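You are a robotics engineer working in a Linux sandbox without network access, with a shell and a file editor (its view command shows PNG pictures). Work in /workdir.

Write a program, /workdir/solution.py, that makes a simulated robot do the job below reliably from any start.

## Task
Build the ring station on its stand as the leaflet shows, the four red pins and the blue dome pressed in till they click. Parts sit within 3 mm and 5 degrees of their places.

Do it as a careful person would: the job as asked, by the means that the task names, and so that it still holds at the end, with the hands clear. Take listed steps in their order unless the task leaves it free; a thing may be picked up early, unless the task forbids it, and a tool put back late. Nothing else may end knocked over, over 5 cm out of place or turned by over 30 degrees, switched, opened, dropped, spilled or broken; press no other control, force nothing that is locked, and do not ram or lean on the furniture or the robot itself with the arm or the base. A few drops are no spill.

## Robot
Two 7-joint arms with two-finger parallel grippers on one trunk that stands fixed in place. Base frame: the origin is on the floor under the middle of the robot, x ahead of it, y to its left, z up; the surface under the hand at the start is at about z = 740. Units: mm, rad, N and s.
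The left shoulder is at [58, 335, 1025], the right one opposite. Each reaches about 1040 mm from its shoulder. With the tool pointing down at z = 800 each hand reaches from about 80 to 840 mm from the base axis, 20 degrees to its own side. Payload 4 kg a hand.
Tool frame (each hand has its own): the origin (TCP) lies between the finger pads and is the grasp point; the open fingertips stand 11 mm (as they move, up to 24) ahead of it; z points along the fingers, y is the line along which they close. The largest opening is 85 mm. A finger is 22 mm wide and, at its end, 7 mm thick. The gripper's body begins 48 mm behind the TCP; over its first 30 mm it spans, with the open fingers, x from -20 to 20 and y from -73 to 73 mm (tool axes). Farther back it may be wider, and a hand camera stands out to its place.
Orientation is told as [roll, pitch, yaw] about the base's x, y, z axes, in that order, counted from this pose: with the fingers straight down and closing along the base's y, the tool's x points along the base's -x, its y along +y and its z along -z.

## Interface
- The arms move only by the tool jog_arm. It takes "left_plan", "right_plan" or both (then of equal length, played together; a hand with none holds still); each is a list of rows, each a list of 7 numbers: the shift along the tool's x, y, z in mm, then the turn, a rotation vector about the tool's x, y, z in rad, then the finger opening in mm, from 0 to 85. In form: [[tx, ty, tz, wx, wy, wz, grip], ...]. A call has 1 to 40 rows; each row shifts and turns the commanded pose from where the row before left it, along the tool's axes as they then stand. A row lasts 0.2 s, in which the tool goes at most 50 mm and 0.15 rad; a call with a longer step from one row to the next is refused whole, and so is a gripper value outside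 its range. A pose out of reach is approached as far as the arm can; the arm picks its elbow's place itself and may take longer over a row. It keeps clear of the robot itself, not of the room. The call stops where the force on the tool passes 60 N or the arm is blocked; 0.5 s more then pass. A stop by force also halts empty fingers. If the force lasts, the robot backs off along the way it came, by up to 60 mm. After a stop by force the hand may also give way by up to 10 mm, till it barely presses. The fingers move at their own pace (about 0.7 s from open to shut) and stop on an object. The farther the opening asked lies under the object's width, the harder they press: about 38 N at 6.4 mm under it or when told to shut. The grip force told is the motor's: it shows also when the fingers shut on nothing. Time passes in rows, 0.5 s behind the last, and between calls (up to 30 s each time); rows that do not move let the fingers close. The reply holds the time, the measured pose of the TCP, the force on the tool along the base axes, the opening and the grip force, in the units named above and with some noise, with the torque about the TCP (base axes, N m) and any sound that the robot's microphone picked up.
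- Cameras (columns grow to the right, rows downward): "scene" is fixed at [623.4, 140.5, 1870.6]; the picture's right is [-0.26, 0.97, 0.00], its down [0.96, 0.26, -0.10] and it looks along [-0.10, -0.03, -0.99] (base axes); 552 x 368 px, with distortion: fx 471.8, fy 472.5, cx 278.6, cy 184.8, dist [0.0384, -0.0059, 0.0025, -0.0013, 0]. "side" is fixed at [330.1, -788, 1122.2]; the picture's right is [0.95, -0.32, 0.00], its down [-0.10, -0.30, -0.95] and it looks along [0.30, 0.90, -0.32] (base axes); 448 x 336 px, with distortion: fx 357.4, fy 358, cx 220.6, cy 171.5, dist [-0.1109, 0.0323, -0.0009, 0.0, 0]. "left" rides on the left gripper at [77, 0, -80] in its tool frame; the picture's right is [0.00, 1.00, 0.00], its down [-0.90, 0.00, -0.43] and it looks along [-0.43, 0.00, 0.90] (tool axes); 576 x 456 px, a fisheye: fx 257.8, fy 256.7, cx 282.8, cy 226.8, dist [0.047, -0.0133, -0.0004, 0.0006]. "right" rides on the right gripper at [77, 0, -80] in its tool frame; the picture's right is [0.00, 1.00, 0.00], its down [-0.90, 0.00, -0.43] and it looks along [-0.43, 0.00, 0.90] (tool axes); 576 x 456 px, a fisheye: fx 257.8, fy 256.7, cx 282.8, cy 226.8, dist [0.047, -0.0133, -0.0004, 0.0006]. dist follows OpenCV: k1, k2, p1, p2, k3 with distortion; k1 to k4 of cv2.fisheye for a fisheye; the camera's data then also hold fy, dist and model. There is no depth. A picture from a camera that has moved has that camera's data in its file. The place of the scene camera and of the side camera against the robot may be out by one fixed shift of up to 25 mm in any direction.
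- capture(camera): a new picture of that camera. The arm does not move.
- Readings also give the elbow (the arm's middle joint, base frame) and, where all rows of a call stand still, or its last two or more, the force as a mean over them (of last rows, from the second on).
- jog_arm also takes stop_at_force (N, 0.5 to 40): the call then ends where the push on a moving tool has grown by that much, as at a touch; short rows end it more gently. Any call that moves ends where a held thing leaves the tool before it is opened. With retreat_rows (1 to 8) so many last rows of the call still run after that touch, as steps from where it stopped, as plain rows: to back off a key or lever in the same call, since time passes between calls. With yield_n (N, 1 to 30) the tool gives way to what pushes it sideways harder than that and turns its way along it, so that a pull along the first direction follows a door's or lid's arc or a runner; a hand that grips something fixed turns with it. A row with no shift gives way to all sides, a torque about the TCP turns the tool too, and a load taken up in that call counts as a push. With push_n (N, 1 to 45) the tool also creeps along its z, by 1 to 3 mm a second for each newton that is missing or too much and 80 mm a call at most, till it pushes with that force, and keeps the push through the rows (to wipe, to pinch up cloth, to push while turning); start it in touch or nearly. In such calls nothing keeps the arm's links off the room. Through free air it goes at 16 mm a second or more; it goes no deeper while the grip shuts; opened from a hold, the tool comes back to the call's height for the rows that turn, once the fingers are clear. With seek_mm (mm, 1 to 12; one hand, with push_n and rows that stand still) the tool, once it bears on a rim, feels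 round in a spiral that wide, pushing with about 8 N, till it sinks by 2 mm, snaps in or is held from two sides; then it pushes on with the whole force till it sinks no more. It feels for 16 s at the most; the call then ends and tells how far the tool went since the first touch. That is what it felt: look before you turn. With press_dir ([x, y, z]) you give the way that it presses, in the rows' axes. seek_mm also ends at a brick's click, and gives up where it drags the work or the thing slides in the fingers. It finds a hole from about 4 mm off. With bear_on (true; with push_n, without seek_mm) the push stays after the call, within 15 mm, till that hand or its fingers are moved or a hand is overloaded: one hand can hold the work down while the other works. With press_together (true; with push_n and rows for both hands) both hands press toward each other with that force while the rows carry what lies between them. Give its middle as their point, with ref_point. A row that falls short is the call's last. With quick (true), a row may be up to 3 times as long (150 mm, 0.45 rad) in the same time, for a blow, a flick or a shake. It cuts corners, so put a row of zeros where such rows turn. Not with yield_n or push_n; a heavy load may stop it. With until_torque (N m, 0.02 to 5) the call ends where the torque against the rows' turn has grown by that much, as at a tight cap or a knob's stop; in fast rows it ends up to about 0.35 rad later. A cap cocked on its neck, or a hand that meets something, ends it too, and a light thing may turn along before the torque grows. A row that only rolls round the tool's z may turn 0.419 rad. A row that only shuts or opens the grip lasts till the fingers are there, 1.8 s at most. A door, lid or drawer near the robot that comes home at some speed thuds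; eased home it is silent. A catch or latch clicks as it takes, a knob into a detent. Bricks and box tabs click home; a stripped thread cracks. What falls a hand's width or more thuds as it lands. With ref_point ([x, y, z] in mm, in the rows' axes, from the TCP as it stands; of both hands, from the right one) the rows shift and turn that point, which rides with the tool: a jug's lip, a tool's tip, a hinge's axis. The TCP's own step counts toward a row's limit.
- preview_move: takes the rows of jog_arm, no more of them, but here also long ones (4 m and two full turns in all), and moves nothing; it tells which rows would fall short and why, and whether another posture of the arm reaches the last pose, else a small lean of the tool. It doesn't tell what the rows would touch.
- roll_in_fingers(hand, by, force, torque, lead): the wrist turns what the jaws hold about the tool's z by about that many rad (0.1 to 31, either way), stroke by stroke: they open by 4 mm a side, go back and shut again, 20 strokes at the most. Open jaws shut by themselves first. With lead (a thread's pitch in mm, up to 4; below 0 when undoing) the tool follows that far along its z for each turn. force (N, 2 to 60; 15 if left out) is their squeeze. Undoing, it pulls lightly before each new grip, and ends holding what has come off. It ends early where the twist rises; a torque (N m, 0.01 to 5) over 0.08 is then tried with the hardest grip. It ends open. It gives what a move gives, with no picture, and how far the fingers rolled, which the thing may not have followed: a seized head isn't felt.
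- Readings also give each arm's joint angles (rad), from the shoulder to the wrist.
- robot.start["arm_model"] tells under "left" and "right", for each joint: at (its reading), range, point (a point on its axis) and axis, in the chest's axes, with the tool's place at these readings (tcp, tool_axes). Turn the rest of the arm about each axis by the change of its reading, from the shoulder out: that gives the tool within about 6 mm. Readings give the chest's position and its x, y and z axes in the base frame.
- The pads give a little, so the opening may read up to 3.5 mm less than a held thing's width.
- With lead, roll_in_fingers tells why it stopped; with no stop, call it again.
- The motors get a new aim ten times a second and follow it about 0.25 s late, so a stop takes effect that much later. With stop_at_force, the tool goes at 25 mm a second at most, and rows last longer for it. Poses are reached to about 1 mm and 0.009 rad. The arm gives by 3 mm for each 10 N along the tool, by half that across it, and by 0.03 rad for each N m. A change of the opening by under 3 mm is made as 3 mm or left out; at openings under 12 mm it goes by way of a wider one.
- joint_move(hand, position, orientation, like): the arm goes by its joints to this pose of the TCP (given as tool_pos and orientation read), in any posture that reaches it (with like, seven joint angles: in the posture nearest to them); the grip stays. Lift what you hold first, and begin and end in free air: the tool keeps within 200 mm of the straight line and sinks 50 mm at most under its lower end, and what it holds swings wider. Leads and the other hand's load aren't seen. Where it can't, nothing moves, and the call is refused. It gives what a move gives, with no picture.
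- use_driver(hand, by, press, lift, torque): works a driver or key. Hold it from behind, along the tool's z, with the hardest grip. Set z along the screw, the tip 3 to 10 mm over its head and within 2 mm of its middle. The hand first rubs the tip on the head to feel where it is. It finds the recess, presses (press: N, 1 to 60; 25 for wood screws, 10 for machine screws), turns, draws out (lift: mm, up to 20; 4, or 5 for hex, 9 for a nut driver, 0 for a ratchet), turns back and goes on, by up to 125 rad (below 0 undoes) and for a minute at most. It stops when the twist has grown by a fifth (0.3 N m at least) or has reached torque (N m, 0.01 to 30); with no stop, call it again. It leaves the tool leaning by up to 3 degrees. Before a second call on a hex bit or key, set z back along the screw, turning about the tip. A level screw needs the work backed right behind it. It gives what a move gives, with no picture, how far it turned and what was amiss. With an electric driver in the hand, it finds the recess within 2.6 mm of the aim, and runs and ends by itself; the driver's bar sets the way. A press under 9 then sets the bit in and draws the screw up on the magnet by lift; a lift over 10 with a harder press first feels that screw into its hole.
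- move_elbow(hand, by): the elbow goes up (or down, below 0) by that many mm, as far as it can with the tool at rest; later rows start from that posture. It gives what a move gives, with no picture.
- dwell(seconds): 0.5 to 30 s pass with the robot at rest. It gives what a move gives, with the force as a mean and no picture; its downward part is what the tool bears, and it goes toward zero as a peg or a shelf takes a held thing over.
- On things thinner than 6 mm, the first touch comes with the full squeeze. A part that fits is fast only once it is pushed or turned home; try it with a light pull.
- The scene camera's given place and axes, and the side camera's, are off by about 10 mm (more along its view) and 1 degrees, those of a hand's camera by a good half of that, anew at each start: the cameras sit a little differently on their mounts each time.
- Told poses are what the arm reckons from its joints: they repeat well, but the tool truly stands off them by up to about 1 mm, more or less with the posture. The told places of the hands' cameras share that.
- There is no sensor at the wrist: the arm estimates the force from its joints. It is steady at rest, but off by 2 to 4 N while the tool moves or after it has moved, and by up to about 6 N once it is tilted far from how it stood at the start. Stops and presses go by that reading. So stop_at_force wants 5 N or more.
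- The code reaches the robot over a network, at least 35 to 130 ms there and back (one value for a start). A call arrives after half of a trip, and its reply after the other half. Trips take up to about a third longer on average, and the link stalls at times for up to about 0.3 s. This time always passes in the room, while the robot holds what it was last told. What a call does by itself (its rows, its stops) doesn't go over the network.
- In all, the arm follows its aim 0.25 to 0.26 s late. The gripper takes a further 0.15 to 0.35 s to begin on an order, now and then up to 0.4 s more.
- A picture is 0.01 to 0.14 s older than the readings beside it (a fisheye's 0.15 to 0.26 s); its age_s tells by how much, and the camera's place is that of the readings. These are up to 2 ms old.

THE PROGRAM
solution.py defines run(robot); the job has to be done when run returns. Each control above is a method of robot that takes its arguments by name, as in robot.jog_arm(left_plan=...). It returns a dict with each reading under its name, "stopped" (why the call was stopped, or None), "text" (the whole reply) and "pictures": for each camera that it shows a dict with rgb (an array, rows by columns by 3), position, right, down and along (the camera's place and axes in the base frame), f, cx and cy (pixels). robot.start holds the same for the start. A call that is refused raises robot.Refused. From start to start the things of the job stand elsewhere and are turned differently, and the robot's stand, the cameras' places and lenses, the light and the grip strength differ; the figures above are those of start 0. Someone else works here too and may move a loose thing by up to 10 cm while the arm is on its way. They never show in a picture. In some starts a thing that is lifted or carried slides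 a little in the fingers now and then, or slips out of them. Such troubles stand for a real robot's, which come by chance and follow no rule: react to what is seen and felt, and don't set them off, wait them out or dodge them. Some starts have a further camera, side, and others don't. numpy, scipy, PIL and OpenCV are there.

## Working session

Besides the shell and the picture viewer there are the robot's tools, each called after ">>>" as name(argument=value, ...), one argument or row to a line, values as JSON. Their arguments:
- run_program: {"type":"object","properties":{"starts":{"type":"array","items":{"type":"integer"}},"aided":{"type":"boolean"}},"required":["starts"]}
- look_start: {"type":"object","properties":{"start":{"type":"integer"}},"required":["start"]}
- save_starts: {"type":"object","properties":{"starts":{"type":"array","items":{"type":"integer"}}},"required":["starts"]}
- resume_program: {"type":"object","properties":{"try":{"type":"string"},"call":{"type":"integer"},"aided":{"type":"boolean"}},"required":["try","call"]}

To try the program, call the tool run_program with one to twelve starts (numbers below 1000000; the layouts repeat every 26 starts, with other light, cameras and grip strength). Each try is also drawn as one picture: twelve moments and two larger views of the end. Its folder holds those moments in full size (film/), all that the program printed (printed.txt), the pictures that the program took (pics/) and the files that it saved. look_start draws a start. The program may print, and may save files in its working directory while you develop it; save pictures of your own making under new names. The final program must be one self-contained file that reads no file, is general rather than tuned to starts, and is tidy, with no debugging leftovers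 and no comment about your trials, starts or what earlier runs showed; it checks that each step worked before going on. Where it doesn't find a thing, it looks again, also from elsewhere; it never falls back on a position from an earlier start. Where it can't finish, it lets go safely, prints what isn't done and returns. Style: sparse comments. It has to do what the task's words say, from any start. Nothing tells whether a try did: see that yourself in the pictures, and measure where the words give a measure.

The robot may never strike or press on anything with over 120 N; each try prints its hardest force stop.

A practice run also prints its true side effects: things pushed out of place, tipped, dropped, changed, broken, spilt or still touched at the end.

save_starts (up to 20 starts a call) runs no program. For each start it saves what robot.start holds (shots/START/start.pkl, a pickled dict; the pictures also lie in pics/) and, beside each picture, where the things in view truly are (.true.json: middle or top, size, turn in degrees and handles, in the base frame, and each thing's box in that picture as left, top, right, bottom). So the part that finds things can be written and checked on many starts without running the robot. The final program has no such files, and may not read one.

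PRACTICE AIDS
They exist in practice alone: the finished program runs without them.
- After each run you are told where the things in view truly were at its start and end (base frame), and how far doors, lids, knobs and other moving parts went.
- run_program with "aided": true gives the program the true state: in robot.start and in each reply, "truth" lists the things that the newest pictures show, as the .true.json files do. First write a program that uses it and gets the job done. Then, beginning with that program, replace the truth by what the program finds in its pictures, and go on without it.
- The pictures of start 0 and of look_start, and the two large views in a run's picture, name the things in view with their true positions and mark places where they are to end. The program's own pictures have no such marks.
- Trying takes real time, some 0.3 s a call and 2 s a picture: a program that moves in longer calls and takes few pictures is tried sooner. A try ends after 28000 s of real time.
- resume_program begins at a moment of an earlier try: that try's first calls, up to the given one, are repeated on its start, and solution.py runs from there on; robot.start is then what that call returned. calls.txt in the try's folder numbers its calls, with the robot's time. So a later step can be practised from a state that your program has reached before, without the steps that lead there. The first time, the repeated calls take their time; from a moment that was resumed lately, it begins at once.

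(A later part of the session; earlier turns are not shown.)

```bash
cd /workdir; cat src/a_base.py src/dev.py src/b_arm.py src/c_shape.py
```

```text
"""Builds the ring station: grey ring, white ring, pins, spoke cross, drum, dome."""
import collections
import functools
import itertools

import cv2
import numpy as np
from scipy.ndimage import map_coordinates
from scipy.optimize import least_squares
from scipy.spatial.transform import Rotation

X, Y, Z = np.eye(3)
DOWN = np.diag([-1.0, 1.0, -1.0])
TURN = 2 * np.pi


class Trouble(Exception):
    """A step did not work."""


# ---------------------------------------------------------------- poses

def unit(v):
    v = np.asarray(v, float)
    return v / np.maximum(np.linalg.norm(v, axis=-1, keepdims=True), 1e-12)


def rot(v):
    return cv2.Rodrigues(np.asarray(v, float))[0]


def rotvec(R):
    return Rotation.from_matrix(R).as_rotvec()


def pose(p=(0, 0, 0), R=np.eye(3)):
    T = np.eye(4)
    T[:3, :3], T[:3, 3] = R, p
    return T


def spin(v):
    return pose(R=rot(v))


def inv(T):
    return pose(-T[:3, :3].T @ T[:3, 3], T[:3, :3].T)


def carry(T, points):
    return np.asarray(points, float) @ T[:3, :3].T + T[:3, 3]


def nudged(T, d):
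    """T shifted by d[:3] and turned by d[3:] about its origin, in the outer axes."""
    return pose(T[:3, 3] + d[:3], rot(d[3:6]) @ T[:3, :3])


def offset(A, B):
    return np.r_[B[:3, 3] - A[:3, 3], rotvec(B[:3, :3] @ A[:3, :3].T)]


def between(A, B, step=40.0):
    """Poses from A (left out) to B, near enough to each other for one row each."""
    d = offset(A, B)
    n = int(np.ceil(max(np.linalg.norm(d[:3]) / step, np.linalg.norm(d[3:]) / 0.1) - 1e-3))
    return [nudged(A, d * (i + 1) / n) for i in range(n)]


def raised(T, dz):
    return pose(dz * Z) @ T


def heading(v):
    return np.arctan2(v[1], v[0])


def wrap(a, period=TURN):
    return (a + period / 2) % period - period / 2


def polar(radius, angle, z=0.0):
    radius, angle, z = np.broadcast_arrays(radius, angle, z)
    return np.stack([radius * np.cos(angle), radius * np.sin(angle), z], -1).astype(float)


def first(pair):
    return pair[0]


def hand_pose(p, yaw=0.0, lean=(0, 0, 0)):
    return pose(p, rot(lean) @ rot(yaw * Z) @ DOWN)


VERBOSE, LOGFILE, SHOTS = 1, open('log.txt', 'w'), []  # DEV
def log(*a, v=0):  # DEV
    a = [np.round(x, 2).tolist() if isinstance(x, (np.ndarray, float, np.floating)) else x for x in a]  # DEV
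    print('%.0f' % Arm.clock, *a, file=LOGFILE, flush=True)  # DEV
def keep(tag, view, items):  # DEV
    if tag:  # DEV
        im = (255 * (np.clip(view.rgb, 0, 255) / 255) ** 0.7).astype(np.uint8)[..., ::-1]  # DEV
        SHOTS.append(['k%03d_%s_%.0f.jpg' % (len(SHOTS), tag, Arm.clock), cv2.resize(im, None, fx=2, fy=2, interpolation=cv2.INTER_CUBIC)])  # DEV
    name, im = SHOTS[-1]  # DEV
    for shape, T in items:  # DEV
        e = view.edges(shape, T, 3)  # DEV
        for p, h in zip((view.project(carry(T, e[4])) + .5) * 2 - .5, (e[2] * np.exp(-.5 * (e[1] / .9) ** 2)).max(1)) if e else []:  # DEV
            cv2.circle(im, (int(p[0] * 16), int(p[1] * 16)), 10, (0, 255, 0) if h > .4 else (255, 0, 255), -1, cv2.LINE_AA, 4)  # DEV
    cv2.imwrite(name, im, [1, 90])  # DEV
    if len(SHOTS) > 1: SHOTS[-2][1] = None  # DEV
import pickle, glob  # DEV
def checkpoint(b):  # DEV
    b.arms[0].pause()  # DEV
    ki = b.kinds.index  # DEV
    d = dict(t=Arm.clock, start={k: v for k, v in b.robot.start.items() if k in ('arm_model', 'chest position')}, bench=b.bench, slid=b.slid, gone=b.gone,  # DEV
             loose=[(ki(p.kind), p.pose, [FLAT, TIPPED, LODGED].index(p.spread) + 10) for p in b.loose], placed=[(ki(p.kind), p.pose) for p in b.placed], fast=[p.fast for p in b.placed],  # DEV
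             arms=[dict(mount=a.mount, stand=a.stand, balance=a.balance, aim=a.aim, grip=a.grip) for a in b.arms], at=b.arms[0].at)  # DEV
    pickle.dump(d, open('ck_%.1f.pkl' % Arm.clock, 'wb'))  # DEV
def resumed(robot):  # DEV
    t = robot.start.get('t', 0)  # DEV
    if t < 1: return None  # DEV
    d = pickle.load(open(open('/workdir/resume.txt').read().strip(), 'rb'))  # DEV
    robot.start.update(d['start'])  # DEV
    b = Builder(robot); b.settle_on(d['bench']); b.slid, b.gone = d['slid'], d['gone']  # DEV
    b.loose = [Part(b.kinds[k], T, [FLAT, TIPPED, LODGED][f - 10] if f > 1 else FLAT if f else TIPPED) for k, T, f in d['loose']]; b.placed = [Part(b.kinds[k], T) for k, T in d['placed']]  # DEV
    for p, f in zip(b.placed, d.get('fast', [True] * 20)): p.fast = f  # DEV
    for a, s in zip(b.arms, d['arms']): a.__dict__.update(s)  # DEV
    b.chart(); return b  # DEV
def checkviews(b, views, point):  # DEV
    ki = b.kinds.index; rep = b.robot.capture(camera='scene'); log('truth', [(t['name'], t['centre'], t.get('yaw'), t.get('tilt')) for t in rep.get('truth', []) if any(k.name.split()[-1] in t['name'] for k in b.wanted()) and np.linalg.norm(np.array(t['centre'][:2]) - point[:2]) < 250 and not any(np.linalg.norm(np.array(t['centre']) - m) < 7 for m in [p.middle for p in b.loose] + [carry(b.stand, p.middle) for p in b.placed])])  # DEV
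    vs = [dict(pose=v.pose, rgb=np.float16(v.rgb), focal=v.focal, centre=v.centre, lens=v.lens, balance=v.balance, size=v.size, depth=np.float16(v.depth), fresh=np.uint8(v.fresh)) for v in views]  # DEV
    pickle.dump(dict(views=vs, point=point, bench=b.bench, slid=b.slid, truth=rep.get('truth'), wanted=[ki(k) for k in b.wanted()], loose=[(ki(p.kind), p.pose) for p in b.loose], placed=[(ki(p.kind), p.pose) for p in b.placed]), open('rum_%.0f.pkl' % Arm.clock, 'wb'))  # DEV
def dev_drop(b, arm, T):  # DEV
    import json  # DEV
    if not hasattr(b, 'rng'): b.rng, b.drops = np.random.default_rng(int(1000 * abs(arm.at[0, 3]) + Arm.clock * 10)), json.load(open('/workdir/drops.json'))  # DEV
    kind = arm.part.kind  # DEV
    if b.rng.random() > b.drops.get(kind.name, 0) or getattr(b, 'dropped', None) == len(b.placed): return  # DEV
    b.dropped = len(b.placed); d = offset(arm.aim, T); way = unit(d[:3] * [1, 1, 0]); back = max(0, b.rng.uniform(-30, 170)); back = min(back, np.linalg.norm(d[:2]))  # DEV
    P = nudged(arm.aim, d * (1 - back / np.linalg.norm(d[:2]))) if back else T  # DEV
    if back: P = b.aloft(arm.body(), pose(-40 * way) @ P)  # DEV
    if arm.chain.posture(b.aloft(arm.body(), P)) is None: return  # DEV
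    b.travel(arm, P); v = way * b.rng.uniform(3, 18) * (back > 0)  # DEV
    if back: arm.line(b.aloft(arm.body(), pose(40 * way) @ P) if 0 else raised(P, b.aloft(arm.body(), pose(4 * v) @ P)[2, 3] - P[2, 3]))  # DEV
    arm.grip = arm.opening + 16; part, arm.part = arm.part, None; arm.follow([pose(v * (i + 1)) @ arm.aim for i in range(4)])  # DEV
    at = arm.at.copy(); arm.pause(1); arm.line(arm.chain.drawn_in(raised(arm.aim, 50))); arm.fingers(0); b.lose(carry(at @ arm.held, kind.middle) * [1, 1, 0] + b.bench[2, 3] * Z)  # DEV
    raise Trouble('DEV drop of %s back %.0f' % (kind.name, back))  # DEV
# ---------------------------------------------------------------- arms

class Chain:
    """Kinematics of one arm."""

    def __init__(self, model, chest):
        self.at = np.array(model["at"])
        self.limit = np.array(model["range"])
        self.point = np.array(model["point"]) + chest
        self.axis = unit(model["axis"])
        self.tool = pose(np.array(model["tcp"]) + chest, np.array(model["tool_axes"]).T)
        self.shoulder, elbow, wrist = self.point[[1, 3, 5]]
        self.span = np.linalg.norm(elbow - self.shoulder) + np.linalg.norm(wrist - elbow)
        self.wrist = carry(inv(self.tool), wrist)

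    def forward(self, q):
        R, t, axes, points = np.eye(3), np.zeros(3), [], []
        for axis, point, angle in zip(self.axis, self.point, q - self.at):
            axes.append(R @ axis)
            points.append(R @ point + t)
            step = rot(axes[-1] * angle)
            R, t = step @ R, step @ (t - points[-1]) + points[-1]
        T = pose(t, R) @ self.tool
        return T, np.vstack([np.cross(axes, T[:3, 3] - np.array(points)).T, np.transpose(axes)])

    def slack(self, T):
        """How much farther the wrist could go from the shoulder."""
        return self.span - np.linalg.norm(carry(T, self.wrist) - self.shoulder)

    def drawn_in(self, T):
        """T, shifted toward the shoulder if it is out of reach."""
        back = unit((self.shoulder - carry(T, self.wrist)) * [1, 1, 0])
        return pose(1.15 * max(0, 7 - self.slack(T)) * back) @ T

    def solve(self, T, swivel):
        q = np.array([0, 0.8, swivel, 1.2, 0, 1.1, 0])
        q[0] = heading(carry(T, self.wrist) - self.shoulder) * self.axis[0, 2]
        now, J = self.forward(q)
        q[6] = offset(now, T)[3:] @ J[3:, 6]
        free, weight = [0, 1, 3, 4, 5, 6], np.array([1, 1, 1, 200, 200, 200])
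        for _ in range(40):
            now, J = self.forward(q)
            miss = offset(now, T) * weight
            if np.abs(miss).max() < 0.1:
                return wrap(q)
            J = J[:, free] * weight[:, None]
            step = np.linalg.solve(J.T @ J + 20 * np.eye(6), J.T @ miss)
            q[free] += step / max(1, np.abs(step).max() / 0.4)
            q[3] = max(q[3], 0.1)
        return None

    def posture(self, T):
        """Joint angles for T with the elbow high, the wrist bent and room left in every joint."""
        if self.slack(T) < 6:
            return None
        q = self.solve(T, 0)
        room = q is not None and (q > self.limit[:, 0] + 0.2).all() and (q < self.limit[:, 1] - 0.2).all()
        return q if room and q[5] > 0.3 and abs(q[6]) < 2.75 else None


class Arm:
    clock = 0  # DEV
    def __init__(self, robot, side):
        self.robot, self.side = robot, side
        self.sign = 1 if side == "left" else -1
        start = robot.start
        self.chain = Chain(start["arm_model"][side], np.array(start["chest position"]))
        self.mount, self.stand = np.eye(4), None
        self.grip, self.balance = 85.0, np.zeros(3)
        self.part = self.grasp = self.gripped = self.held = None
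        self.read(start)
        self.aim = self.at.copy()

    def read(self, reply):
        def value(name):
            return np.array(reply[f"{self.side}_{name}"], float)
        turn = Rotation.from_euler("xyz", value("orientation")).as_matrix()
        self.at = pose(value("tool_pos"), turn @ DOWN)
        self.force, self.q = value("contact_force"), value("joint angles")
        self.opening, self.squeeze = float(value("opening")), float(value("gripper_force"))
        self.text, self.stopped = reply["text"], reply.get("stopped")
        Arm.clock = reply.get("t", 0)  # DEV

    def body(self):
        """Points of the hand and of what it holds, in the tool's frame."""
        return body_points(self.opening, self.part and self.part.kind, self.held)

    def jog(self, rows, **options):
        reply = self.robot.jog_arm(**{self.side + "_plan": rows}, **options)
        self.read(reply)
        return reply

    def follow(self, path, rest=0, **options):
        """Goes through the poses; returns False if it was stopped or fell short."""
        self.stopped = None
        for done in range(0, len(path), 36):
            stops = [self.aim] + path[done:done + 36]
            steps = [inv(a) @ b for a, b in zip(stops, stops[1:])]
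            rows = [[*step[:3, 3], *rotvec(step[:3, :3]), self.grip] for step in steps]
            reply = self.jog(np.array(rows + [[0] * 6 + [self.grip]] * rest).tolist(), **options)
            short = reply["stopped"] or "out of reach" in self.text
            self.aim = (self.at if short else stops[-1]).copy()
            self.mind_load()
            if short:
                return False
        return True

    def mind_load(self):
        if self.part and (self.opening < 1 or "left the tool" in self.text):
            raise Trouble(f"the {self.part.kind.name} slipped out of the fingers")

    def through(self, *poses):
        return self.follow([P for A, B in zip((self.aim, *poses), poses) for P in between(A, B)])

    def line(self, T, step=40.0, **options):
        start, d = self.aim, offset(self.aim, T)
        if self.follow(between(start, T, step), **options):
            return True
        share = (self.at[:3, 3] - start[:3, 3]) @ d[:3] / max(d[:3] @ d[:3], 1e-6)
        halt = nudged(start, d * share)
        if np.abs(offset(halt, self.at) / [3, 3, 3, 0.02, 0.02, 0.02]).max() < 1:
            self.aim = halt
        return False

    def shift(self, v, **options):
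        return self.line(pose(v) @ self.aim, **options)

    def swing(self, T, q, splits=2):
        """Moves through free air by the joints, into a posture like q; in halves if that is refused."""
        angles = Rotation.from_matrix(T[:3, :3] @ DOWN).as_euler("xyz")
        try:
            self.read(self.robot.joint_move(hand=self.side, position=T[:3, 3].tolist(),
                                            orientation=angles.tolist(), like=q.tolist()))
        except self.robot.Refused as why:
            log('refused', splits, why, self.q, q)  # DEV
            middle = (self.q + q) / 2
            return (splits > 0 and self.swing(self.chain.forward(middle)[0], middle, splits - 1)
                    and self.swing(T, q, splits - 1))
        short = self.stopped or np.linalg.norm(offset(T, self.at)[:3]) > 6
        self.aim = (self.at if short else T).copy()
        self.mind_load()
        return not short

    def fingers(self, opening):
        if opening != self.grip:
            self.grip = float(opening)
            self.jog([[0.0] * 6 + [self.grip]] * 2)

    def pause(self, seconds=0.5):
        self.read(self.robot.dwell(seconds=seconds))


# ---------------------------------------------------------------- shapes

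def spaced(a, b, gap):
    """Middles of the pieces of the line a-b."""
    a, b = np.asarray(a, float), np.asarray(b, float)
    n = max(1, round(np.linalg.norm(b - a) / gap))
    return a + np.outer((np.arange(n) + 0.5) / n, b - a)


def circle(radius, n, start=0.0, end=TURN):
    return polar(radius, np.linspace(start, end, n + 1))[:, :2]


def rectangle(x, y):
    return np.array([[-x, -y], [x, -y], [x, y], [-x, y]]) / 2


class Shape:
    """Edge samples (place, direction, both faces' normals, is it sharp) and surface points."""

    def __init__(self, gap=2.0):
        self.gap = gap
        self.edges, self.skin = np.zeros((0, 13)), np.zeros((0, 3))

    def edge(self, places, direction, first, second, sharp):
        columns = np.broadcast_arrays(places, direction, first, second)
        self.edges = np.vstack([self.edges, np.c_[(*columns, np.full(len(places), sharp))]])

    def ring(self, at, radius, first, second, sharp=True):
        angle = np.linspace(0, TURN, max(12, round(TURN * radius / self.gap)), endpoint=False)
        self.edge(at + polar(radius, angle), polar(1, angle + TURN / 4),
                  polar(first[0], angle, first[1]), polar(second[0], angle, second[1]), sharp)
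        return self

    def hole(self, at, radius, facing=1):
        return self.ring(np.array(at, float), radius, (0, facing), (0, facing))

    def lathe(self, profile, at=(0, 0, 0), facets=36):
        """Solid of revolution; the profile (radius, height) runs upward along the outside."""
        profile, at = np.array(profile, float), np.array(at, float)
        ways = unit(np.diff(profile, axis=0))
        normals = ways[:, ::-1] * [1, -1]
        angle = np.linspace(0, TURN, facets, endpoint=False)
        for i, (way, normal) in enumerate(zip(ways, normals)):
            if i:
                self.ring(at + profile[i, 1] * Z, profile[i, 0], normals[i - 1], normal, way @ ways[i - 1] < 0.5)
            for r, z in spaced(profile[i], profile[i + 1], self.gap):
                around = np.linspace(0, TURN, int(TURN * r / self.gap) + 3)
                self.skin = np.vstack([self.skin, at + polar(r, around, z)])
                if normal[0] > 0.05:
                    self.edge(at + polar(r, angle, z), polar(way[0], angle, way[1]),
                              polar(normal[0], angle - np.pi / facets, normal[1]),
                              polar(normal[0], angle + np.pi / facets, normal[1]), False)
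        return self

    def prism(self, outline, low, high):
        """Upright prism over a counter-clockwise outline."""
        corners = np.c_[outline, np.zeros(len(outline))]
        ways = unit(np.roll(corners, -1, 0) - corners)
        normals = np.cross(ways, Z)
        levels = np.linspace(low, high, int((high - low) / self.gap) + 2)
        skin = [self.skin]
        for i, corner in enumerate(corners):
            places = spaced(corner, corners[(i + 1) % len(corners)], self.gap)
            self.edge(places + high * Z, ways[i], normals[i], Z, True)
            self.edge(places + low * Z, ways[i], normals[i], -Z, True)
            if ways[i] @ ways[i - 1] < 0.8:
                self.edge(spaced(corner + low * Z, corner + high * Z, self.gap), Z,
                          normals[i - 1], normals[i], True)
            skin += [places + level * Z for level in levels]
        grid = itertools.product(*(np.arange(a, b, self.gap) for a, b in zip(outline.min(0), outline.max(0))))
        border = outline.astype(np.float32)
        face = np.array([(*p, 0) for p in grid if cv2.pointPolygonTest(border, p, False) >= 0])
        self.skin = np.vstack(skin + [face + high * Z, face + low * Z])
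        return self

    def joined(self, others):
        """This shape together with others, each in its pose."""
        whole = Shape()
        whole.edges = np.vstack([self.edges] + [
            np.c_[carry(T, shape.edges[:, :3]), shape.edges[:, 3:12] @ np.kron(np.eye(3), T[:3, :3].T), shape.edges[:, 12]]
            for shape, T in others])
        whole.skin = np.vstack([self.skin] + [carry(T, shape.skin) for shape, T in others])
        return whole

    def seen_from(self, eye):
        edges = self.edges
        toward = unit(eye - edges[:, :3])
        first, second = (toward * edges[:, 6:9]).sum(1), (toward * edges[:, 9:12]).sum(1)
        outline = first * second < 0
        crease = (edges[:, 12] > 0) & (first > 0) & (second > 0)
        keep = outline | crease
        return edges[keep, :3], edges[keep, 3:6], outline[keep]
```

```bash
cd /workdir; cat src/d_view.py src/e_kit.py
```

```text
# ---------------------------------------------------------------- pictures

class View:
    """A hand camera's picture, with the camera's pose."""

    def __init__(self, picture, mount=np.eye(4)):
        axes = np.column_stack([picture[name] for name in ("right", "down", "along")])
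        self.told = pose(picture["position"], Rotation.from_matrix(axes).as_matrix())
        self.pose = self.told @ mount
        self.focal = np.array([picture["f"], picture["fy"]])
        self.centre = np.array([picture["cx"], picture["cy"]])
        self.lens = np.r_[np.array(picture["dist"])[::-1], 1]
        self.rgb = cv2.GaussianBlur(picture["rgb"].astype(np.float32), (0, 0), 0.7)
        self.balance = np.zeros(3)
        self.size = np.array(self.rgb.shape[1::-1])
        self.depth = np.full(self.size[::-1] // 2 + 1, 1e4, np.float32)
        self.fresh = np.ones(self.size[::-1], np.float32)
        light = cv2.GaussianBlur(self.rgb.mean(2), (0, 0), 5)[..., None] + 25
        mixed = self.rgb @ np.float32([[0.3, 0.7, 0.4], [0.5, -0.7, 0.4], [0.2, 0, -0.8]])
        self.slopes = [cv2.Sobel(mixed, -1, *way, scale=0.125) / light for way in ((1, 0), (0, 1))]

    def project(self, points):
        p = carry(inv(self.pose), points)
        radius = np.hypot(p[..., 0], p[..., 1]) + 1e-9
        angle = np.arctan2(radius, p[..., 2])
        bent = angle * np.polyval(self.lens, np.minimum(angle, 1.5) ** 2)
        return p[..., :2] * (bent / radius)[..., None] * self.focal + self.centre

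    def rays(self, pixels):
        p = (np.asarray(pixels, float) - self.centre) / self.focal
        angle = bent = np.linalg.norm(p, axis=-1, keepdims=True) + 1e-9
        for _ in range(6):
            angle = bent / np.polyval(self.lens, angle ** 2)
        return np.concatenate([p / bent * np.sin(angle), np.cos(angle)], -1) @ self.pose[:3, :3].T

    def framed(self, pixels):
        inside = ((pixels > 3) & (pixels < self.size - 4)).all(-1)
        return inside & (np.linalg.norm(pixels - self.centre, axis=-1) < 0.485 * self.size[0])

    def depths(self, points, spread=3):
        """Coarse depth picture of surface points."""
        pixels = self.project(points)
        keep = ((pixels > 0) & (pixels < self.size)).all(1)
        column, row = (pixels[keep] // 2).astype(int).T
        depth = np.full_like(self.depth, 1e4)
        np.minimum.at(depth, (row, column), np.linalg.norm(points[keep] - self.pose[:3, 3], axis=1))
        return cv2.erode(depth, np.ones((spread, spread), np.uint8))

    def cover(self, points, spread=3):
        self.depth = np.minimum(self.depth, self.depths(points, spread))

    def sees(self, points, depth=None):
        pixels = self.project(points)
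        cell = (np.clip(pixels, 0, self.size - 1) // 2).astype(int)
        nearest = (self.depth if depth is None else depth)[cell[..., 1], cell[..., 0]]
        return self.framed(pixels) & (np.linalg.norm(points - self.pose[:3, 3], axis=-1) < nearest + 9)

    def tints(self, points):
        """Blueness, lack of green and brightness at the points or pixels, all as logarithms."""
        pixels = self.project(points) if points.shape[-1] == 3 else points
        red, green, blue = np.log(sample(self.rgb, pixels) + 8).T
        return np.stack([blue - red, (red + blue) / 2 - green, green], -1) - self.balance

    def edges(self, shape, T, reach):
        """For each visible edge sample: the picture's edges across it, and how the pose moves it."""
        places, ways, outline = shape.seen_from(carry(inv(T), self.pose[:3, 3]))
        places, ways = carry(T, places), ways @ T[:3, :3].T
        keep = self.sees(places, np.minimum(self.depth, self.depths(carry(T, shape.skin)) + 6))
        keep &= np.abs((unit(places - self.pose[:3, 3]) * ways).sum(1)) < 0.95
        keep &= sample(self.fresh, self.project(places)) > 0.5
        if keep.sum() < 3:
            return None
        places, ways, pixels = places[keep], ways[keep], self.project(places[keep])
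        moves = np.stack([self.project(places + 0.1 * axis) - pixels for axis in np.eye(3)], -1) * 10
        along = unit(np.einsum("nij,nj->ni", moves, ways))
        across = along[:, ::-1] * [1, -1]
        push = np.einsum("ni,nij->nj", across, moves)
        steps = np.arange(-reach, reach + 1.0)
        line = pixels[:, None] + steps[:, None] * across[:, None]
        du, dv = (sample(slope, line) for slope in self.slopes)
        strong, astray = (np.linalg.norm(du * way[:, None, :1] + dv * way[:, None, 1:], axis=2)
                          for way in (across, along))
        before, middle, after = strong[:, :-2], strong[:, 1:-1], strong[:, 2:]
        peak = (middle > before) & (middle >= after) & (middle > 1.5 * astray[:, 1:-1])
        found = steps[1:-1] + np.clip((before - after) / (2 * (before + after - 2 * middle) - 1e-9), -0.5, 0.5)
        worth = peak * edge_worth(middle) * sample(self.fresh, line[:, 1:-1])
        best = np.argsort(-worth, axis=1)[:, :4]
        return (np.c_[push, np.cross(places - T[:3, 3], push)], np.take_along_axis(found, best, 1),
                np.take_along_axis(worth, best, 1), outline[keep], carry(inv(T), places))

    def explain(self, shape, T):
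        """Sets aside the edges that this known thing accounts for."""
        found = self.edges(shape, T, 2)
        for pixel in self.project(carry(T, found[4])) if found else []:
            cv2.circle(self.fresh, tuple(np.round(pixel * 8).astype(int).tolist()), 14, 0, -1, shift=3)

    def strange_edges(self, paint):
        """Edges of that paint that nothing explains: their rays, their headings if level, their worth."""
        du, dv = self.slopes
        uu, uv, vv = (du * du).sum(2), (du * dv).sum(2), (dv * dv).sum(2)
        strength = np.sqrt((uu + vv) / 2 + np.hypot((uu - vv) / 2, uv))
        rows, columns = np.nonzero(strength * self.fresh > 0.012)
        pixels, strong = np.c_[columns, rows].astype(float), strength[rows, columns]
        across = polar(1, np.arctan2(2 * uv, uu - vv)[rows, columns] / 2)[:, :2]
        ridge = strong >= np.maximum(sample(strength, pixels + across), sample(strength, pixels - across))
        keep = ridge & self.framed(pixels) & (self.depth[rows // 2, columns // 2] > 160)
        pixels, across, rays = pixels[keep], across[keep], self.rays(pixels[keep])
        painted = np.max([paints(self.tints(pixels + way * across))[:, paint] for way in (-2.5, 2.5)], 0)
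        return (rays, level_heading(rays, self.rays(pixels + across[:, ::-1] * [1, -1]) - rays),
                edge_worth(strong[keep]) * painted)


def level_heading(rays, ways):
    """Heading of the level line that looks like a line along `ways`."""
    return heading((ways * rays[..., 2:] - rays * ways[..., 2:]).T)


def edge_worth(strength):
    return strength ** 2 / (strength ** 2 + 0.035 ** 2)


def sample(image, pixels):
    if image.ndim == 3:
        return np.stack([sample(image[..., i], pixels) for i in range(3)], -1)
    return map_coordinates(image, [pixels[..., 1], pixels[..., 0]], order=1, mode="nearest")


def ramp(value, low, high):
    return np.clip((value - low) / (high - low), 0, 1)


def paints(tints):
    """How grey or white, how red and how blue; the tints count from the plate's."""
    blueness, no_green = tints[..., 0], tints[..., 1]
    return np.stack([ramp(blueness, -0.58, -0.42) * ramp(blueness, 0.5, 0.3) * ramp(abs(no_green), 0.17, 0.09),
                     ramp(no_green, 0.04, 0.16) * ramp(blueness, -0.3, -0.6),
                     ramp(blueness, 0.2, 0.5) * ramp(blueness / 2 + no_green, 0.1, 0.28)], -1)


class Fit:
    """Pose of a shape from its edges in some views, near a guess with the given spread."""

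    def __init__(self, views, shape, guess, spread, reaches=(6, 4), start=None):
        self.pose, self.score, self.count = guess if start is None else start, 0.0, 0
        prior = np.diag(np.asarray(spread, float) ** -2) if np.ndim(spread) == 1 else spread
        self.firmness = prior
        for reach in reaches:
            found = [edges for edges in (view.edges(shape, self.pose, reach) for view in views) if edges]
            if not found:
                self.score = 0.0
                return
            J, where, worth, outline, _ = (np.concatenate(part) for part in zip(*found))
            away, step = offset(guess, self.pose), np.zeros(6)
            for width in np.geomspace(reach / 2.5, 0.7, 14):
                miss = where - (J @ step)[:, None]
                vote = worth * np.exp(-0.5 * (miss / width) ** 2)
                weight = 0.4 * vote / (vote.sum(1, keepdims=True) + 0.3) / max(width, 1) ** 2
                self.firmness = J.T @ (J * weight.sum(1, keepdims=True)) + prior
                step += np.linalg.solve(self.firmness, J.T @ (weight * miss).sum(1) - prior @ (away + step))
            self.pose = nudged(self.pose, step)
            hits = (worth * np.exp(-0.5 * (miss / 0.9) ** 2)).max(1)
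            self.score, self.count = float(np.average(hits, weights=1 + outline)), len(hits)


# ---------------------------------------------------------------- the kit
# Heights are in the stand's frame, whose origin is the middle of the plate's top.

BRICK, RING, SOCKET = 12.8, 80.0, np.radians(34)
BOARD, TABLE, SEAT, POST_TIP, STUD_TIP = -12.8, -21.8, 19.2, 46.2, 65.6
PIN_SHAFT, PIN_HEAD, DRUM_HIGH, DOME_HIGH = 33.0, 12.8, 25.6, 22.6
BOARD_MIDDLE, BOARD_HALF = np.array([5.0, 0.0]), np.array([150.0, 420.0])
TABLE_SPAN = np.array([[-425.0, -600.0], [380.0, 600.0]])
QUARTERS = np.arange(4) * TURN / 4


def stand_shape():
    shape = Shape().prism(rectangle(192, 192), BOARD, 0)
    for angle in (np.arange(8) + 0.5) * TURN / 8:
        shape.lathe([(7.8, 0), (7.8, SEAT), (2.4, SEAT), (2.4, POST_TIP - 2), (1.6, POST_TIP), (0, POST_TIP)],
                    polar(RING, angle), 24)
    for at in polar(RING, QUARTERS + SOCKET):
        shape.lathe([(7.9, 0), (7.9, SEAT), (0, SEAT)], at, 24).hole(at + SEAT * Z, 2.5)
    shape.lathe([(11.9, 0), (11.9, SEAT), (0, SEAT)]).prism(rectangle(7.8, 7.8), SEAT, 57.3)
    return shape.lathe([(2.4, 57.3), (2.4, STUD_TIP - 1), (1.5, STUD_TIP), (0, STUD_TIP)], facets=24)


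def beam_shape(pin_hole):
    half = np.radians(44.8)
    outline = np.vstack([circle(88, 60, -half, half), circle(72, 54, half, -half)])
    shape = Shape().prism(outline - [RING, 0], 0, BRICK)
    for at in polar(RING, [-TURN / 16, TURN / 16, pin_hole]) - RING * X:
        shape.hole(at + BRICK * Z, 2.75).hole(at, 2.75, -1)
    return shape


def cross_shape():
    arm = np.array([[12, -12, 0], [12, -8, 0], [68, -8, 0], [68, 8, 0], [12, 8, 0]])
    shape = Shape().prism(np.vstack([arm @ rot(a * Z).T for a in QUARTERS])[:, :2], 0, BRICK)
    for turn in (rot(a * Z) for a in QUARTERS):
        shape.edge(spaced([4.2, -4, BRICK], [4.2, 4, BRICK], 1) @ turn.T, turn @ Y, Z, Z, True)
    return shape


def drum_shape():
    shape = Shape(1.5).lathe([(0, 0), (20, 0), (20, DRUM_HIGH), (0, DRUM_HIGH)], facets=48)
    for height in (9.4, 16.2):
        shape.ring(height * Z, 20, (1, 0), (1, 0))
    return shape.hole(DRUM_HIGH * Z, 5.7).hole(0 * Z, 5.7, -1)


def dome_shape():
    cap = circle(1, 11, 0, TURN / 4) * [15.8, 11.4] + [0, DOME_HIGH - 11.4]
    return Shape(1.5).lathe([(0, 0), (15.8, 0), *cap], facets=48)


def pin_shape():
    return Shape(1.2).lathe([(0, -PIN_SHAFT), (1.2, -PIN_SHAFT), (2.5, 2.6 - PIN_SHAFT), (2.5, 0),
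                             (6.9, 0), (6.9, PIN_HEAD), (0, PIN_HEAD)])


def scenery():
    """Surface points of the pin block and the leaflet, and of the board's top."""
    rim = box_points(np.array([[*(BOARD_MIDDLE - BOARD_HALF), BOARD, *(BOARD_MIDDLE + BOARD_HALF), BOARD]]), 2)
    block = Shape(2).prism(rectangle(92, 92) + [75, -335], BOARD, 23).skin
    leaflet = Shape(3).prism(rectangle(345, 424) + [172, 0], -2, 0).skin
    return np.vstack([block, carry(pose([158, 0, -18], rot(-0.955 * Y)), leaflet)]), rim


# ---------------------------------------------------------------- the gripper

CAMERA = pose([77, 0, -80], np.column_stack([Y, unit([-0.902, 0, -0.4316]), unit([-0.4316, 0, 0.902])]))


def fingertip(opening):
    return np.sqrt(57 ** 2 - (opening / 2 - 6.3) ** 2) - 33


def finger_boxes(opening):
    tip, side = fingertip(opening), opening / 2
    one = np.array([[-11, side, tip - 38, 11, side + 7.5, tip],
                    [-8, side + 7, tip - 38, 8, side + 13, tip - 9],
                    [-14, side + 1, tip - 62, 14, side + 32, tip - 39],
                    [-20, side, -60, 20, side + 16, tip - 42],
                    [-20, 0, -85, 20, max(66, side + 31), -48]])
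    return np.vstack([one, one[:, [0, 4, 2, 3, 1, 5]] * [1, -1, 1, 1, -1, 1]])


def hand_boxes(opening):
    return np.vstack([finger_boxes(opening), [[-38, -45, -140, 38, 45, -72], [-48, -48, -330, 88, 48, -138],
                                              [58, -16, -108, 102, 16, -68], [-62, -25, -125, -30, 25, -80]]])


def box_points(boxes, gap):
    points = []
    for box in boxes:
        ticks = [np.linspace(a, b, int((b - a) / gap) + 2) for a, b in zip(box[:3], box[3:])]
        grid = np.stack(np.meshgrid(*ticks), -1).reshape(-1, 3)
        points.append(grid[((grid == box[:3]) | (grid == box[3:])).any(1)])
    return np.vstack(points)


@functools.lru_cache(None)
def hand_points(opening):
    boxes = hand_boxes(opening)
    return np.vstack([box_points(boxes[[0, 1, 5, 6]], 2.5), box_points(boxes, 9)])


def body_points(opening, kind=None, held=None):
    hand = hand_points(int(np.clip(opening, 0, 85)))
    return np.vstack([hand, carry(held, kind.shape.skin[::3])]) if kind else hand


class Ground:
    """Height map, in 1 mm cells, of the table and what is on it."""
    CORNER, SIZE = np.array([100, -800]), (1100, 1600)

    def __init__(self, heights):
        self.heights = heights

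    @classmethod
    def bare(cls, stand):
        grid = np.moveaxis(np.indices(cls.SIZE), 0, -1) + cls.CORNER
        local = (grid - stand[:2, 3]) @ stand[:2, :2]
        on_board = (np.abs(local - BOARD_MIDDLE) < BOARD_HALF).all(-1)
        in_wall = (local > TABLE_SPAN[1] - 20).any(-1)
        return cls(np.float32(stand[2, 3] + np.where(on_board, BOARD, TABLE) + 1000 * in_wall))

    def cells(self, points):
        cells = np.clip(np.round(points[..., :2] - self.CORNER), 0, np.array(self.SIZE) - 1).astype(int)
        return cells[..., 0], cells[..., 1]

    def under(self, points):
        return self.heights[self.cells(points)]

    def plus(self, things, margin):
        """With these things (their surface points) on it, widened by the margin."""
        heights = self.heights.copy()
        disc = cv2.getStructuringElement(cv2.MORPH_ELLIPSE, (2 * margin + 1,) * 2)
        for points in things:
            cells = np.array(self.cells(points))
            low, high = np.maximum(cells.min(1) - margin, 0), cells.max(1) + margin + 1
            patch = heights[low[0]:high[0], low[1]:high[1]]
            layer = np.zeros_like(patch)
            np.maximum.at(layer, tuple(cells - low[:, None]), points[:, 2])
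            np.maximum(patch, cv2.dilate(layer, disc), out=patch)
        return Ground(heights)

    def gap(self, points):
        """How far the points could sink."""
        return float((points[:, 2] - self.under(points)).min())
```

```bash
cd /workdir; cat src/f_kind.py src/g_cell.py
```

```text
# ---------------------------------------------------------------- kinds of parts

PLAIN, RED, BLUE = range(3)
# How far off a part's pose may be, by the way it rests.
FLAT, TIPPED, LODGED = (4, 4, 0.8, 0.015, 0.015, 0.15), (4, 4, 3, 0.1, 0.1, 0.15), (2, 2, 1, 0.03, 0.03, 0.03)


class Grasp:
    """The hand's pose on a part. A makeshift grasp only serves to move the part to a better spot."""

    def __init__(self, shape, tips, cost, makeshift=False):
        x, y, z = carry(inv(tips), shape.skin).T
        pinched = y[(abs(x) < 12) & (z < 1)]
        self.width, self.cost, self.makeshift = np.ptp(pinched), cost, makeshift
        self.pose = tips @ pose([0, pinched.min() + self.width / 2, -fingertip(min(self.width, 85))])


def leaning(point, across, pitch, bias=10):
    """Fingertips that close along `across` and lean by `pitch`, with their lowest corner by `point`."""
    axes = rot(pitch * across) @ np.column_stack([np.cross(Z, across), across, -Z])
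    return pose(point + 11 * abs(np.sin(pitch)) * Z - bias * pitch * np.cos(pitch) * np.cross(across, Z), axes)


def leanings(*pitches):
    """Each pitch to both sides, with the camera on either side."""
    return list(itertools.product(sorted({*pitches, *(-pitch for pitch in pitches)}), (1, -1)))


def all_round(shape, pinches):
    """Makeshift grasps from all sides, for parts that have fallen; a pinch is a middle, an axis and a width."""
    grasps = []
    for (middle, across, width), flip, angle, depth in itertools.product(
            pinches, (1, -1), np.arange(20) * TURN / 20, (5, 0)):
        along = rot(angle * across) @ (X if across[2] else Z)
        tips = pose(middle + depth * along, np.column_stack([flip * np.cross(across, along), flip * across, along]))
        grasp = Grasp(shape, tips, 1 - depth / 5, True)
        if grasp.width < width + 3.5:
            grasps.append(grasp)
    return sorted(grasps, key=lambda grasp: grasp.cost)


class Kind:
    """A sort of part: its looks, how it may be taken and where it goes."""

    def __init__(self, name, shape, paint, order, places, entry, grasps, pinches, lying=np.eye(4), proud=0.0):
        self.name, self.shape, self.paint, self.order, self.places = name, shape, paint, order, places
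        self.grasps = sorted((grasp for grasp in grasps if grasp.width < 60), key=lambda grasp: grasp.cost)
        self.rescues = all_round(shape, pinches)
        self.turns = [spin(TURN * i / order * Z) for i in range(order)]
        self.entry, self.proud, self.clicks = entry, proud, paint != PLAIN
        self.count, self.leeway = len(places), 2.5 if lying[2, 2] < 0.5 else 4.5
        self.lying = raised(lying, -carry(lying, shape.skin)[:, 2].min())
        self.reach, self.middle = np.linalg.norm(shape.skin, axis=1).max(), shape.skin.mean(0)
        self.flip = pose(2 * self.middle[2] * Z, rot(np.pi * X))
        upright = self.lying[2, 2] > 0.9
        self.yaws = [0.0] if upright and order > 4 else np.arange(0, TURN / (order if upright else 1), TURN / 48)

    def tilt(self, T):
        """By what angle a part in this pose is off the way it should lie."""
        return abs(np.arccos(np.clip(T[2, 2], -1, 1)) - np.arccos(self.lying[2, 2]))

    def attitudes(self):
        """All orientations, finely spaced, but for those that look the same."""
        step = 0.22 if self.order <= 4 else 0.26
        for tip in np.linspace(0, np.pi / 2, 8) if self.paint == PLAIN else np.linspace(0, np.pi, 13):
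            twists = np.arange(0, TURN / self.order, step / max(np.sin(tip), 1e-3)) if self.order <= 4 else [0]
            for twist, yaw in itertools.product(twists, np.arange(0, TURN, 0.13 if self.reach > 50 else 0.2)):
                yield rot(yaw * Z) @ rot(tip * X) @ rot(twist * Z)


def beam_kind(name, pin_hole, first, height):
    shape = beam_shape(pin_hole)
    grasps = [Grasp(shape, leaning(polar(RING, angle, 2) - RING * X, flip * polar(1, angle), pitch),
                    3 * abs(angle) + 4 * pitch ** 2)
              for angle in (0, -0.14, 0.14, -0.6, 0.6) for pitch, flip in leanings(0, 0.3, 0.55, 0.75)]
    pinches = [(polar(RING, angle, BRICK / 2) - RING * X, across, width) for angle in np.arange(-3, 4) * 0.21
               for across, width in ((polar(1, angle), 16), (Z, BRICK))]
    places = [pose(polar(RING, angle, height), rot(angle * Z)) for angle in QUARTERS + first]
    kind = Kind(name, shape, PLAIN, 1, places, POST_TIP - height, grasps, pinches)
    kind.pin_hole = pin_hole
    return kind


def pin_kind():
    shape, lying = pin_shape(), spin(-TURN / 4 * Y)
    head = np.array([-PIN_HEAD / 2, 0, -5.2])
    grasps = [Grasp(shape, inv(lying) @ leaning(head, flip * Y, pitch, 14), pitch ** 2)
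              for pitch, flip in leanings(0, 0.35, 0.6, 0.78, 0.95)]
    holds = [(0, head + along * X, 1.5, (0, 0.35, 0.6)) for along in (21, 32)]
    for skew, cost in ((0, 1.5), (0.25, 2), (-0.25, 2), (0.7, 3), (-0.7, 3), (1.1, 2), (-1.1, 2)):
        holds += [(TURN / 4 + skew, head + polar(aside, skew + TURN / 4) + 12 * X * (abs(skew) < 0.5),
                   cost + abs(aside) / 7, pitches) for aside, pitches in ((0, (0, 0.3, 0.55)), (-6, (0,)), (6, (0,)))]
    grasps += [Grasp(shape, inv(lying) @ leaning(point, flip * polar(1, TURN / 4 + skew), pitch, 14),
                     cost + pitch ** 2, True)
               for skew, point, cost, pitches in holds for pitch, flip in leanings(*pitches)]
    pinches = [(PIN_HEAD / 2 * Z, Y, 14), (-15 * Z, Y, 5), (-26 * Z, Y, 5)]
    sockets = [pose(at) for at in polar(RING, QUARTERS + SOCKET, SEAT + 2 * BRICK)]
    return Kind("red pin", shape, RED, 24, sockets, PIN_SHAFT, grasps, pinches, lying, 14)


def cross_kind():
    shape = cross_shape()
    grasps = [Grasp(shape, leaning(np.array([along, 0, 2]), flip * Y, pitch), 4 * pitch ** 2 + along / 30 + (flip < 0))
              for along in (30, 50) for pitch, flip in leanings(0, 0.3, 0.5)]
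    pinches = [(np.array([along, 0, BRICK / 2]), across, 16) for along in (35, 58) for across in (Y, Z)]
    return Kind("spoke cross", shape, PLAIN, 4, [pose(SEAT * Z)], STUD_TIP - SEAT, grasps, pinches)


def round_kind(name, shape, paint, height, entry, held_at):
    grasps = [Grasp(shape, leaning(held_at * Z, Y, pitch), 4 * pitch ** 2)
              for pitch, flip in leanings(0, 0.25, 0.45, 0.65, 0.85) if flip > 0]
    size = np.ptp(shape.skin, axis=0)
    pinches = [((held_at + 6) * Z, Y, size[1]), (size[2] / 2 * Z + 8 * X * (paint == PLAIN), Z, size[2])]
    kind = Kind(name, shape, paint, 16, [pose(height * Z)], entry, grasps, pinches)
    kind.turns += [turn @ kind.flip for turn in kind.turns if paint == PLAIN]
    return kind


def make_kinds():
    """In the order of the leaflet's steps."""
    return [beam_kind("grey beam", SOCKET - TURN / 8, TURN / 8, SEAT),
            beam_kind("white beam", SOCKET, 0, SEAT + BRICK),
            pin_kind(),
            cross_kind(),
            round_kind("drum", drum_shape(), PLAIN, SEAT + BRICK, STUD_TIP - SEAT - BRICK, 5),
            round_kind("blue dome", dome_shape(), BLUE, SEAT + BRICK + DRUM_HIGH, 8, 2)]


class Part:
    def __init__(self, kind, T, spread=TIPPED):
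        self.kind, self.pose, self.spread = kind, T, spread
        self.fast = not kind.clicks

    @property
    def middle(self):
        return carry(self.pose, self.kind.middle)

    @property
    def skin(self):
        return carry(self.pose, self.kind.shape.skin)


# ---------------------------------------------------------------- the work cell

CALIBRATION_POSES = [(-2.1, 0.1), (-0.8, 0.4), (0.5, -0.35), (1.8, 0), (1, 0.2), (0, -0.2), (-1.3, 0)]
PARKED = np.array([320, 390, 940])
SURVEY_POINTS = [(70, 210), (130, 410), (-70, 420), (-250, 330), (-230, 100)]


class Cell:
    """Both arms, the stand, and what is known to lie around."""

    def __init__(self, robot):
        self.robot = robot
        self.arms = [Arm(robot, "left"), Arm(robot, "right")]
        self.shape, self.bench, self.slid = stand_shape(), None, np.eye(4)
        self.scenery, self.board = scenery()
        self.placed, self.loose, self.gone = [], [], []

    @property
    def stand(self):
        """The stand is loose: `bench` is its first pose, `slid` how it has moved since."""
        return self.bench @ self.slid

    @property
    def fixed(self):
        return np.vstack([carry(self.stand, self.shape.skin), carry(self.bench, self.scenery)])

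    def built(self, without=None):
        """Surface points of each part on the stand."""
        return [carry(self.stand, part.skin) for part in self.placed if part is not without]

    def snap(self, arm):
        arm.pause()
        view = View(self.robot.capture(camera=arm.side)["pictures"][arm.side], arm.mount)
        view.tool = view.told @ inv(CAMERA)
        view.balance = arm.balance
        view.cover(carry(view.tool, box_points(finger_boxes(max(arm.opening, 0)), 1.5)))
        if self.bench is not None:
            view.cover(carry(self.bench, self.scenery))
        return view

    def find_stand(self, view):
        """The stand in one view, by its four red sockets."""
        red, green, blue = np.moveaxis(view.rgb, 2, 0)
        mask = (red > 2 * green + 5) & (red > 2 * blue) & (red > 50)
        _, _, stats, middles = cv2.connectedComponentsWithStats(np.uint8(mask))
        rays = view.rays(middles[1:][stats[1:, 4] > 12].reshape(-1, 2))
        rays = rays[rays[:, 2] < -0.3]
        eye, rays = view.pose[:3, 3], rays / -rays[:, 2:]
        guesses = []
        for a, b in itertools.permutations(rays, 2):
            height = RING * np.sqrt(2) / np.linalg.norm(b - a)
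            middle = (a + b) / 2 + np.cross(Z, b - a) / 2
            yaw = wrap(heading(a - middle) - SOCKET, TURN / 4)
            sockets = middle * height + polar(RING, QUARTERS + SOCKET + yaw)
            miss = np.linalg.norm(sockets[:, None] - rays * height, axis=2).min(1)
            if abs(eye[2] - height - 775) < 45 and (miss < 10).sum() >= 3:
                guesses.append((np.minimum(miss, 12).sum(), pose(eye + middle * height - 13 * Z, rot(yaw * Z))))
        guesses.sort(key=lambda guess: guess[0])
        fits = [Fit([view], self.shape, T, [6, 6, 8, 0.02, 0.02, 0.04], (12, 7, 4, 3)) for _, T in guesses[:5]]
        best = max(fits, key=lambda fit: fit.score, default=None)
        return best if best and best.score > 0.45 else None

    def hide_behind(self, view, without=None):
        for skin in self.built(without):
            view.cover(skin)

    def stand_in(self, views, without=None):
        """The stand's pose as these views show it, and the beams and the cross on it."""
        shape = self.shape.joined([(part.kind.shape, part.pose) for part in self.placed
                                   if part is not without and part.kind.order <= 4])
        fit = max((Fit(views, shape, self.stand, (3, 3, 0.7, 0.003, 0.003, 0.02), (6, 4, 3), pose(shift) @ self.stand)
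                   for shift in [0 * X, *polar(4, np.arange(6) * TURN / 6)]), key=lambda fit: fit.score)
        moved = offset(self.stand, fit.pose)
        log(' stand', fit.score, fit.count, moved * [1, 1, 1, 100, 100, 100], v=2)  # DEV
        if len(views) == 1: keep(None, views[0], [(shape, fit.pose)])  # DEV
        if fit.score < 0.35:
            return self.stand
        self.slid = inv(self.bench) @ nudged(self.stand, moved * [1, 1, 0, 0, 0, 1])
        return fit.pose

    def locate_stand(self):
        views = [View(self.robot.start["pictures"][arm.side]) for arm in self.arms]
        fits = [fit for fit in map(self.find_stand, views) if fit]
        for arm, y in itertools.product(self.arms, (220, 120)):
            if not fits:
                T = hand_pose([560, y * arm.sign, 1000], np.pi)
                arm.swing(T, arm.chain.posture(T))
                fits = [fit for fit in [self.find_stand(self.snap(arm))] if fit]
        if not fits:
            raise Trouble("the stand is not to be seen")
        self.settle_on(max(fits, key=lambda fit: fit.score).pose)

    def settle_on(self, stand):
        """Takes this as the stand's pose, with the table level under it."""
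        self.bench = pose(stand[:3, 3], rot(heading(stand[:3, 0]) * Z))
        self.floor = Ground.bare(self.bench)
        self.chart()

    def chart(self):
        """Works out the heights that a travelling hand has to clear."""
        roof = carry(self.bench, box_points(np.array([[-85, -85, 70, 85, 85, 70]]), 10))
        unknown = [roof + (point - self.bench[:3, 3]) * [1, 1, 0] + (25 if self.near_stand(point) else -30) * Z
                   for point in self.gone]
        self.skyline = self.floor.plus([self.fixed, roof, *self.built(), *unknown, *(part.skin for part in self.loose)], 20)
        self.skyline.heights = np.maximum(self.skyline.heights, self.stand[2, 3] + BOARD + DRUM_HIGH)

    def near_stand(self, point):
        return np.linalg.norm((point - self.stand[:3, 3])[:2]) < 170

    def at_stand(self, part):
        """Does the part lie on the stand or against it?"""
        return (np.abs(carry(inv(self.stand), part.skin)[:, :2]).max(1) < 97).any()

    def aloft(self, body, T, room=12):
        """T, raised till these points of the hand and its load clear everything."""
        return raised(T, max(0, room - self.skyline.gap(carry(T, body))))

    def travel(self, arm, T, detour=True):
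        """Up, across and down to T: in a straight line if the wrist turns little, else by the joints."""
        body = arm.body()
        ends = [self.aloft(body, arm.aim), self.aloft(body, T)]
        near, far = ends
        for _ in range(4):
            near, far = arm.chain.drawn_in(near), arm.chain.drawn_in(far)
            start, goal = arm.chain.solve(near, arm.q[2]), arm.chain.posture(far)
            if goal is None or start is None:
                break
            start[6] = arm.q[6] + wrap(start[6] - arm.q[6])
            straight = np.abs(goal - arm.q)[[2, 4, 6]].max() < 0.6 and arm.q[5] > 0.2
            way = between(near, far, 25) if straight else \
                [arm.chain.forward(start + share * (goal - start))[0] for share in np.linspace(0, 1, 25)]
            lack = 8 - min(self.skyline.gap(carry(P, body)) for P in way + [far])
            if lack > 200:
                break
            if lack > 0:
                near, far = raised(near, lack + 6), raised(far, lack + 6)
                continue
            if straight:
                done = arm.through(ends[0], near, far, ends[1], T)
            else:
                done = arm.through(ends[0], near) and arm.swing(far, goal) and arm.through(ends[1], T)
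            if done:
                return
            log('travel failed', arm.side, straight, arm.q, goal, arm.stopped)  # DEV
            if arm.stopped:
                raise Trouble(f"a move was stopped: {arm.stopped}")
            break
        if not detour:
            raise Trouble("found no way to a pose")
        log('detour', arm.side, T[:3, 3])  # DEV
        hub = hand_pose([430, self.stand[1, 3] / 2 + 230 * arm.sign, 960], np.pi)
        arm.line(self.aloft(body, arm.aim, 40))
        arm.swing(hub, arm.chain.posture(hub))
        self.travel(arm, T, False)

    def make_way(self, arm):
        """Parks the other arm, and goes by the stand's pose as this one measured it."""
        self.park(self.arms[arm is self.arms[0]])
        if arm.stand is not None:
            self.settle_on(arm.stand)

    def park(self, arm):
        spot = PARKED * [1, arm.sign, 1]
        if np.linalg.norm(arm.aim[:3, 3] - spot) > 20:
            turn = np.clip(-arm.sign * arm.q[6], -2.4, 2.4)
            self.travel(arm, hand_pose(spot, heading(arm.chain.shoulder - spot) + turn))

    def vantage(self, arm, point, distance, turns=(0, 0.8, -0.8, 1.6, -1.6), sway=0.0):
        """The handiest pose from which the camera sees the point from about that far."""
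        away = unit((point - arm.chain.shoulder) * [1, 1, 0])
        options = []
        for turn, lean, back in itertools.product(turns, (0, 0.2, 0.4), (0, 30, 60, 100, 160)):
            T = hand_pose((0, 0, 0), heading(-away) + turn, lean * np.cross(away, Z) + sway * away)
            T[:3, 3] = point - carry(T @ CAMERA, distance * Z) - back * away
            T = self.aloft(arm.body(), T)
            slant = np.linalg.norm(unit(carry(T @ CAMERA, 0 * Z) - point)[:2])
            options.append((slant + back / 200 + 0.15 * np.linalg.norm(offset(arm.aim, T)[3:]), T))
        for _, T in sorted(options, key=lambda option: option[0]):
            if arm.chain.slack(T) > 15 and arm.chain.posture(T) is not None:
                return T
        raise Trouble("no place to look from")

    def look(self, arm, point, distance, **options):
        self.travel(arm, self.vantage(arm, np.array(point, float), distance, **options))
        return self.snap(arm)

    def calibrate(self, arm):
        """Finds how the camera truly sits on the hand, from several views of the stand."""
        seen = []
        for turn, sway in CALIBRATION_POSES:
            view = self.look(arm, self.stand[:3, 3] + 15 * Z, 205, turns=[turn * arm.sign], sway=sway * arm.sign)
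            fit = self.find_stand(view)
            if fit:
                seen.append((view, inv(view.pose) @ fit.pose))
            if len(seen) < 4:
                continue

            def misses(x):
                mount, stand = nudged(np.eye(4), x[:6]), nudged(self.stand, x[6:])
                return np.ravel([offset(stand, view.told @ mount @ relative) / [0.3, 0.3, 0.3, 0.002, 0.002, 0.002]
                                 for view, relative in seen])
            answer = least_squares(misses, np.zeros(12), loss="soft_l1", x_scale=[1, 1, 1, 0.01, 0.01, 0.01] * 2)
            if np.sort(np.abs(answer.fun).reshape(-1, 6).max(1))[3] < 2.5:
                arm.mount = nudged(np.eye(4), answer.x[:6])
                arm.stand = nudged(self.stand, answer.x[6:])
                self.settle_on(arm.stand)
                views, plate = [view for view, _ in seen], carry(arm.stand, polar(45, np.arange(40)))
                for view in views:
                    view.pose = view.told @ arm.mount
                arm.balance += np.median(np.vstack([view.tints(plate[view.sees(plate)]) for view in views]), 0)
                return views
        raise Trouble(f"the {arm.side} camera could not be calibrated")
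```

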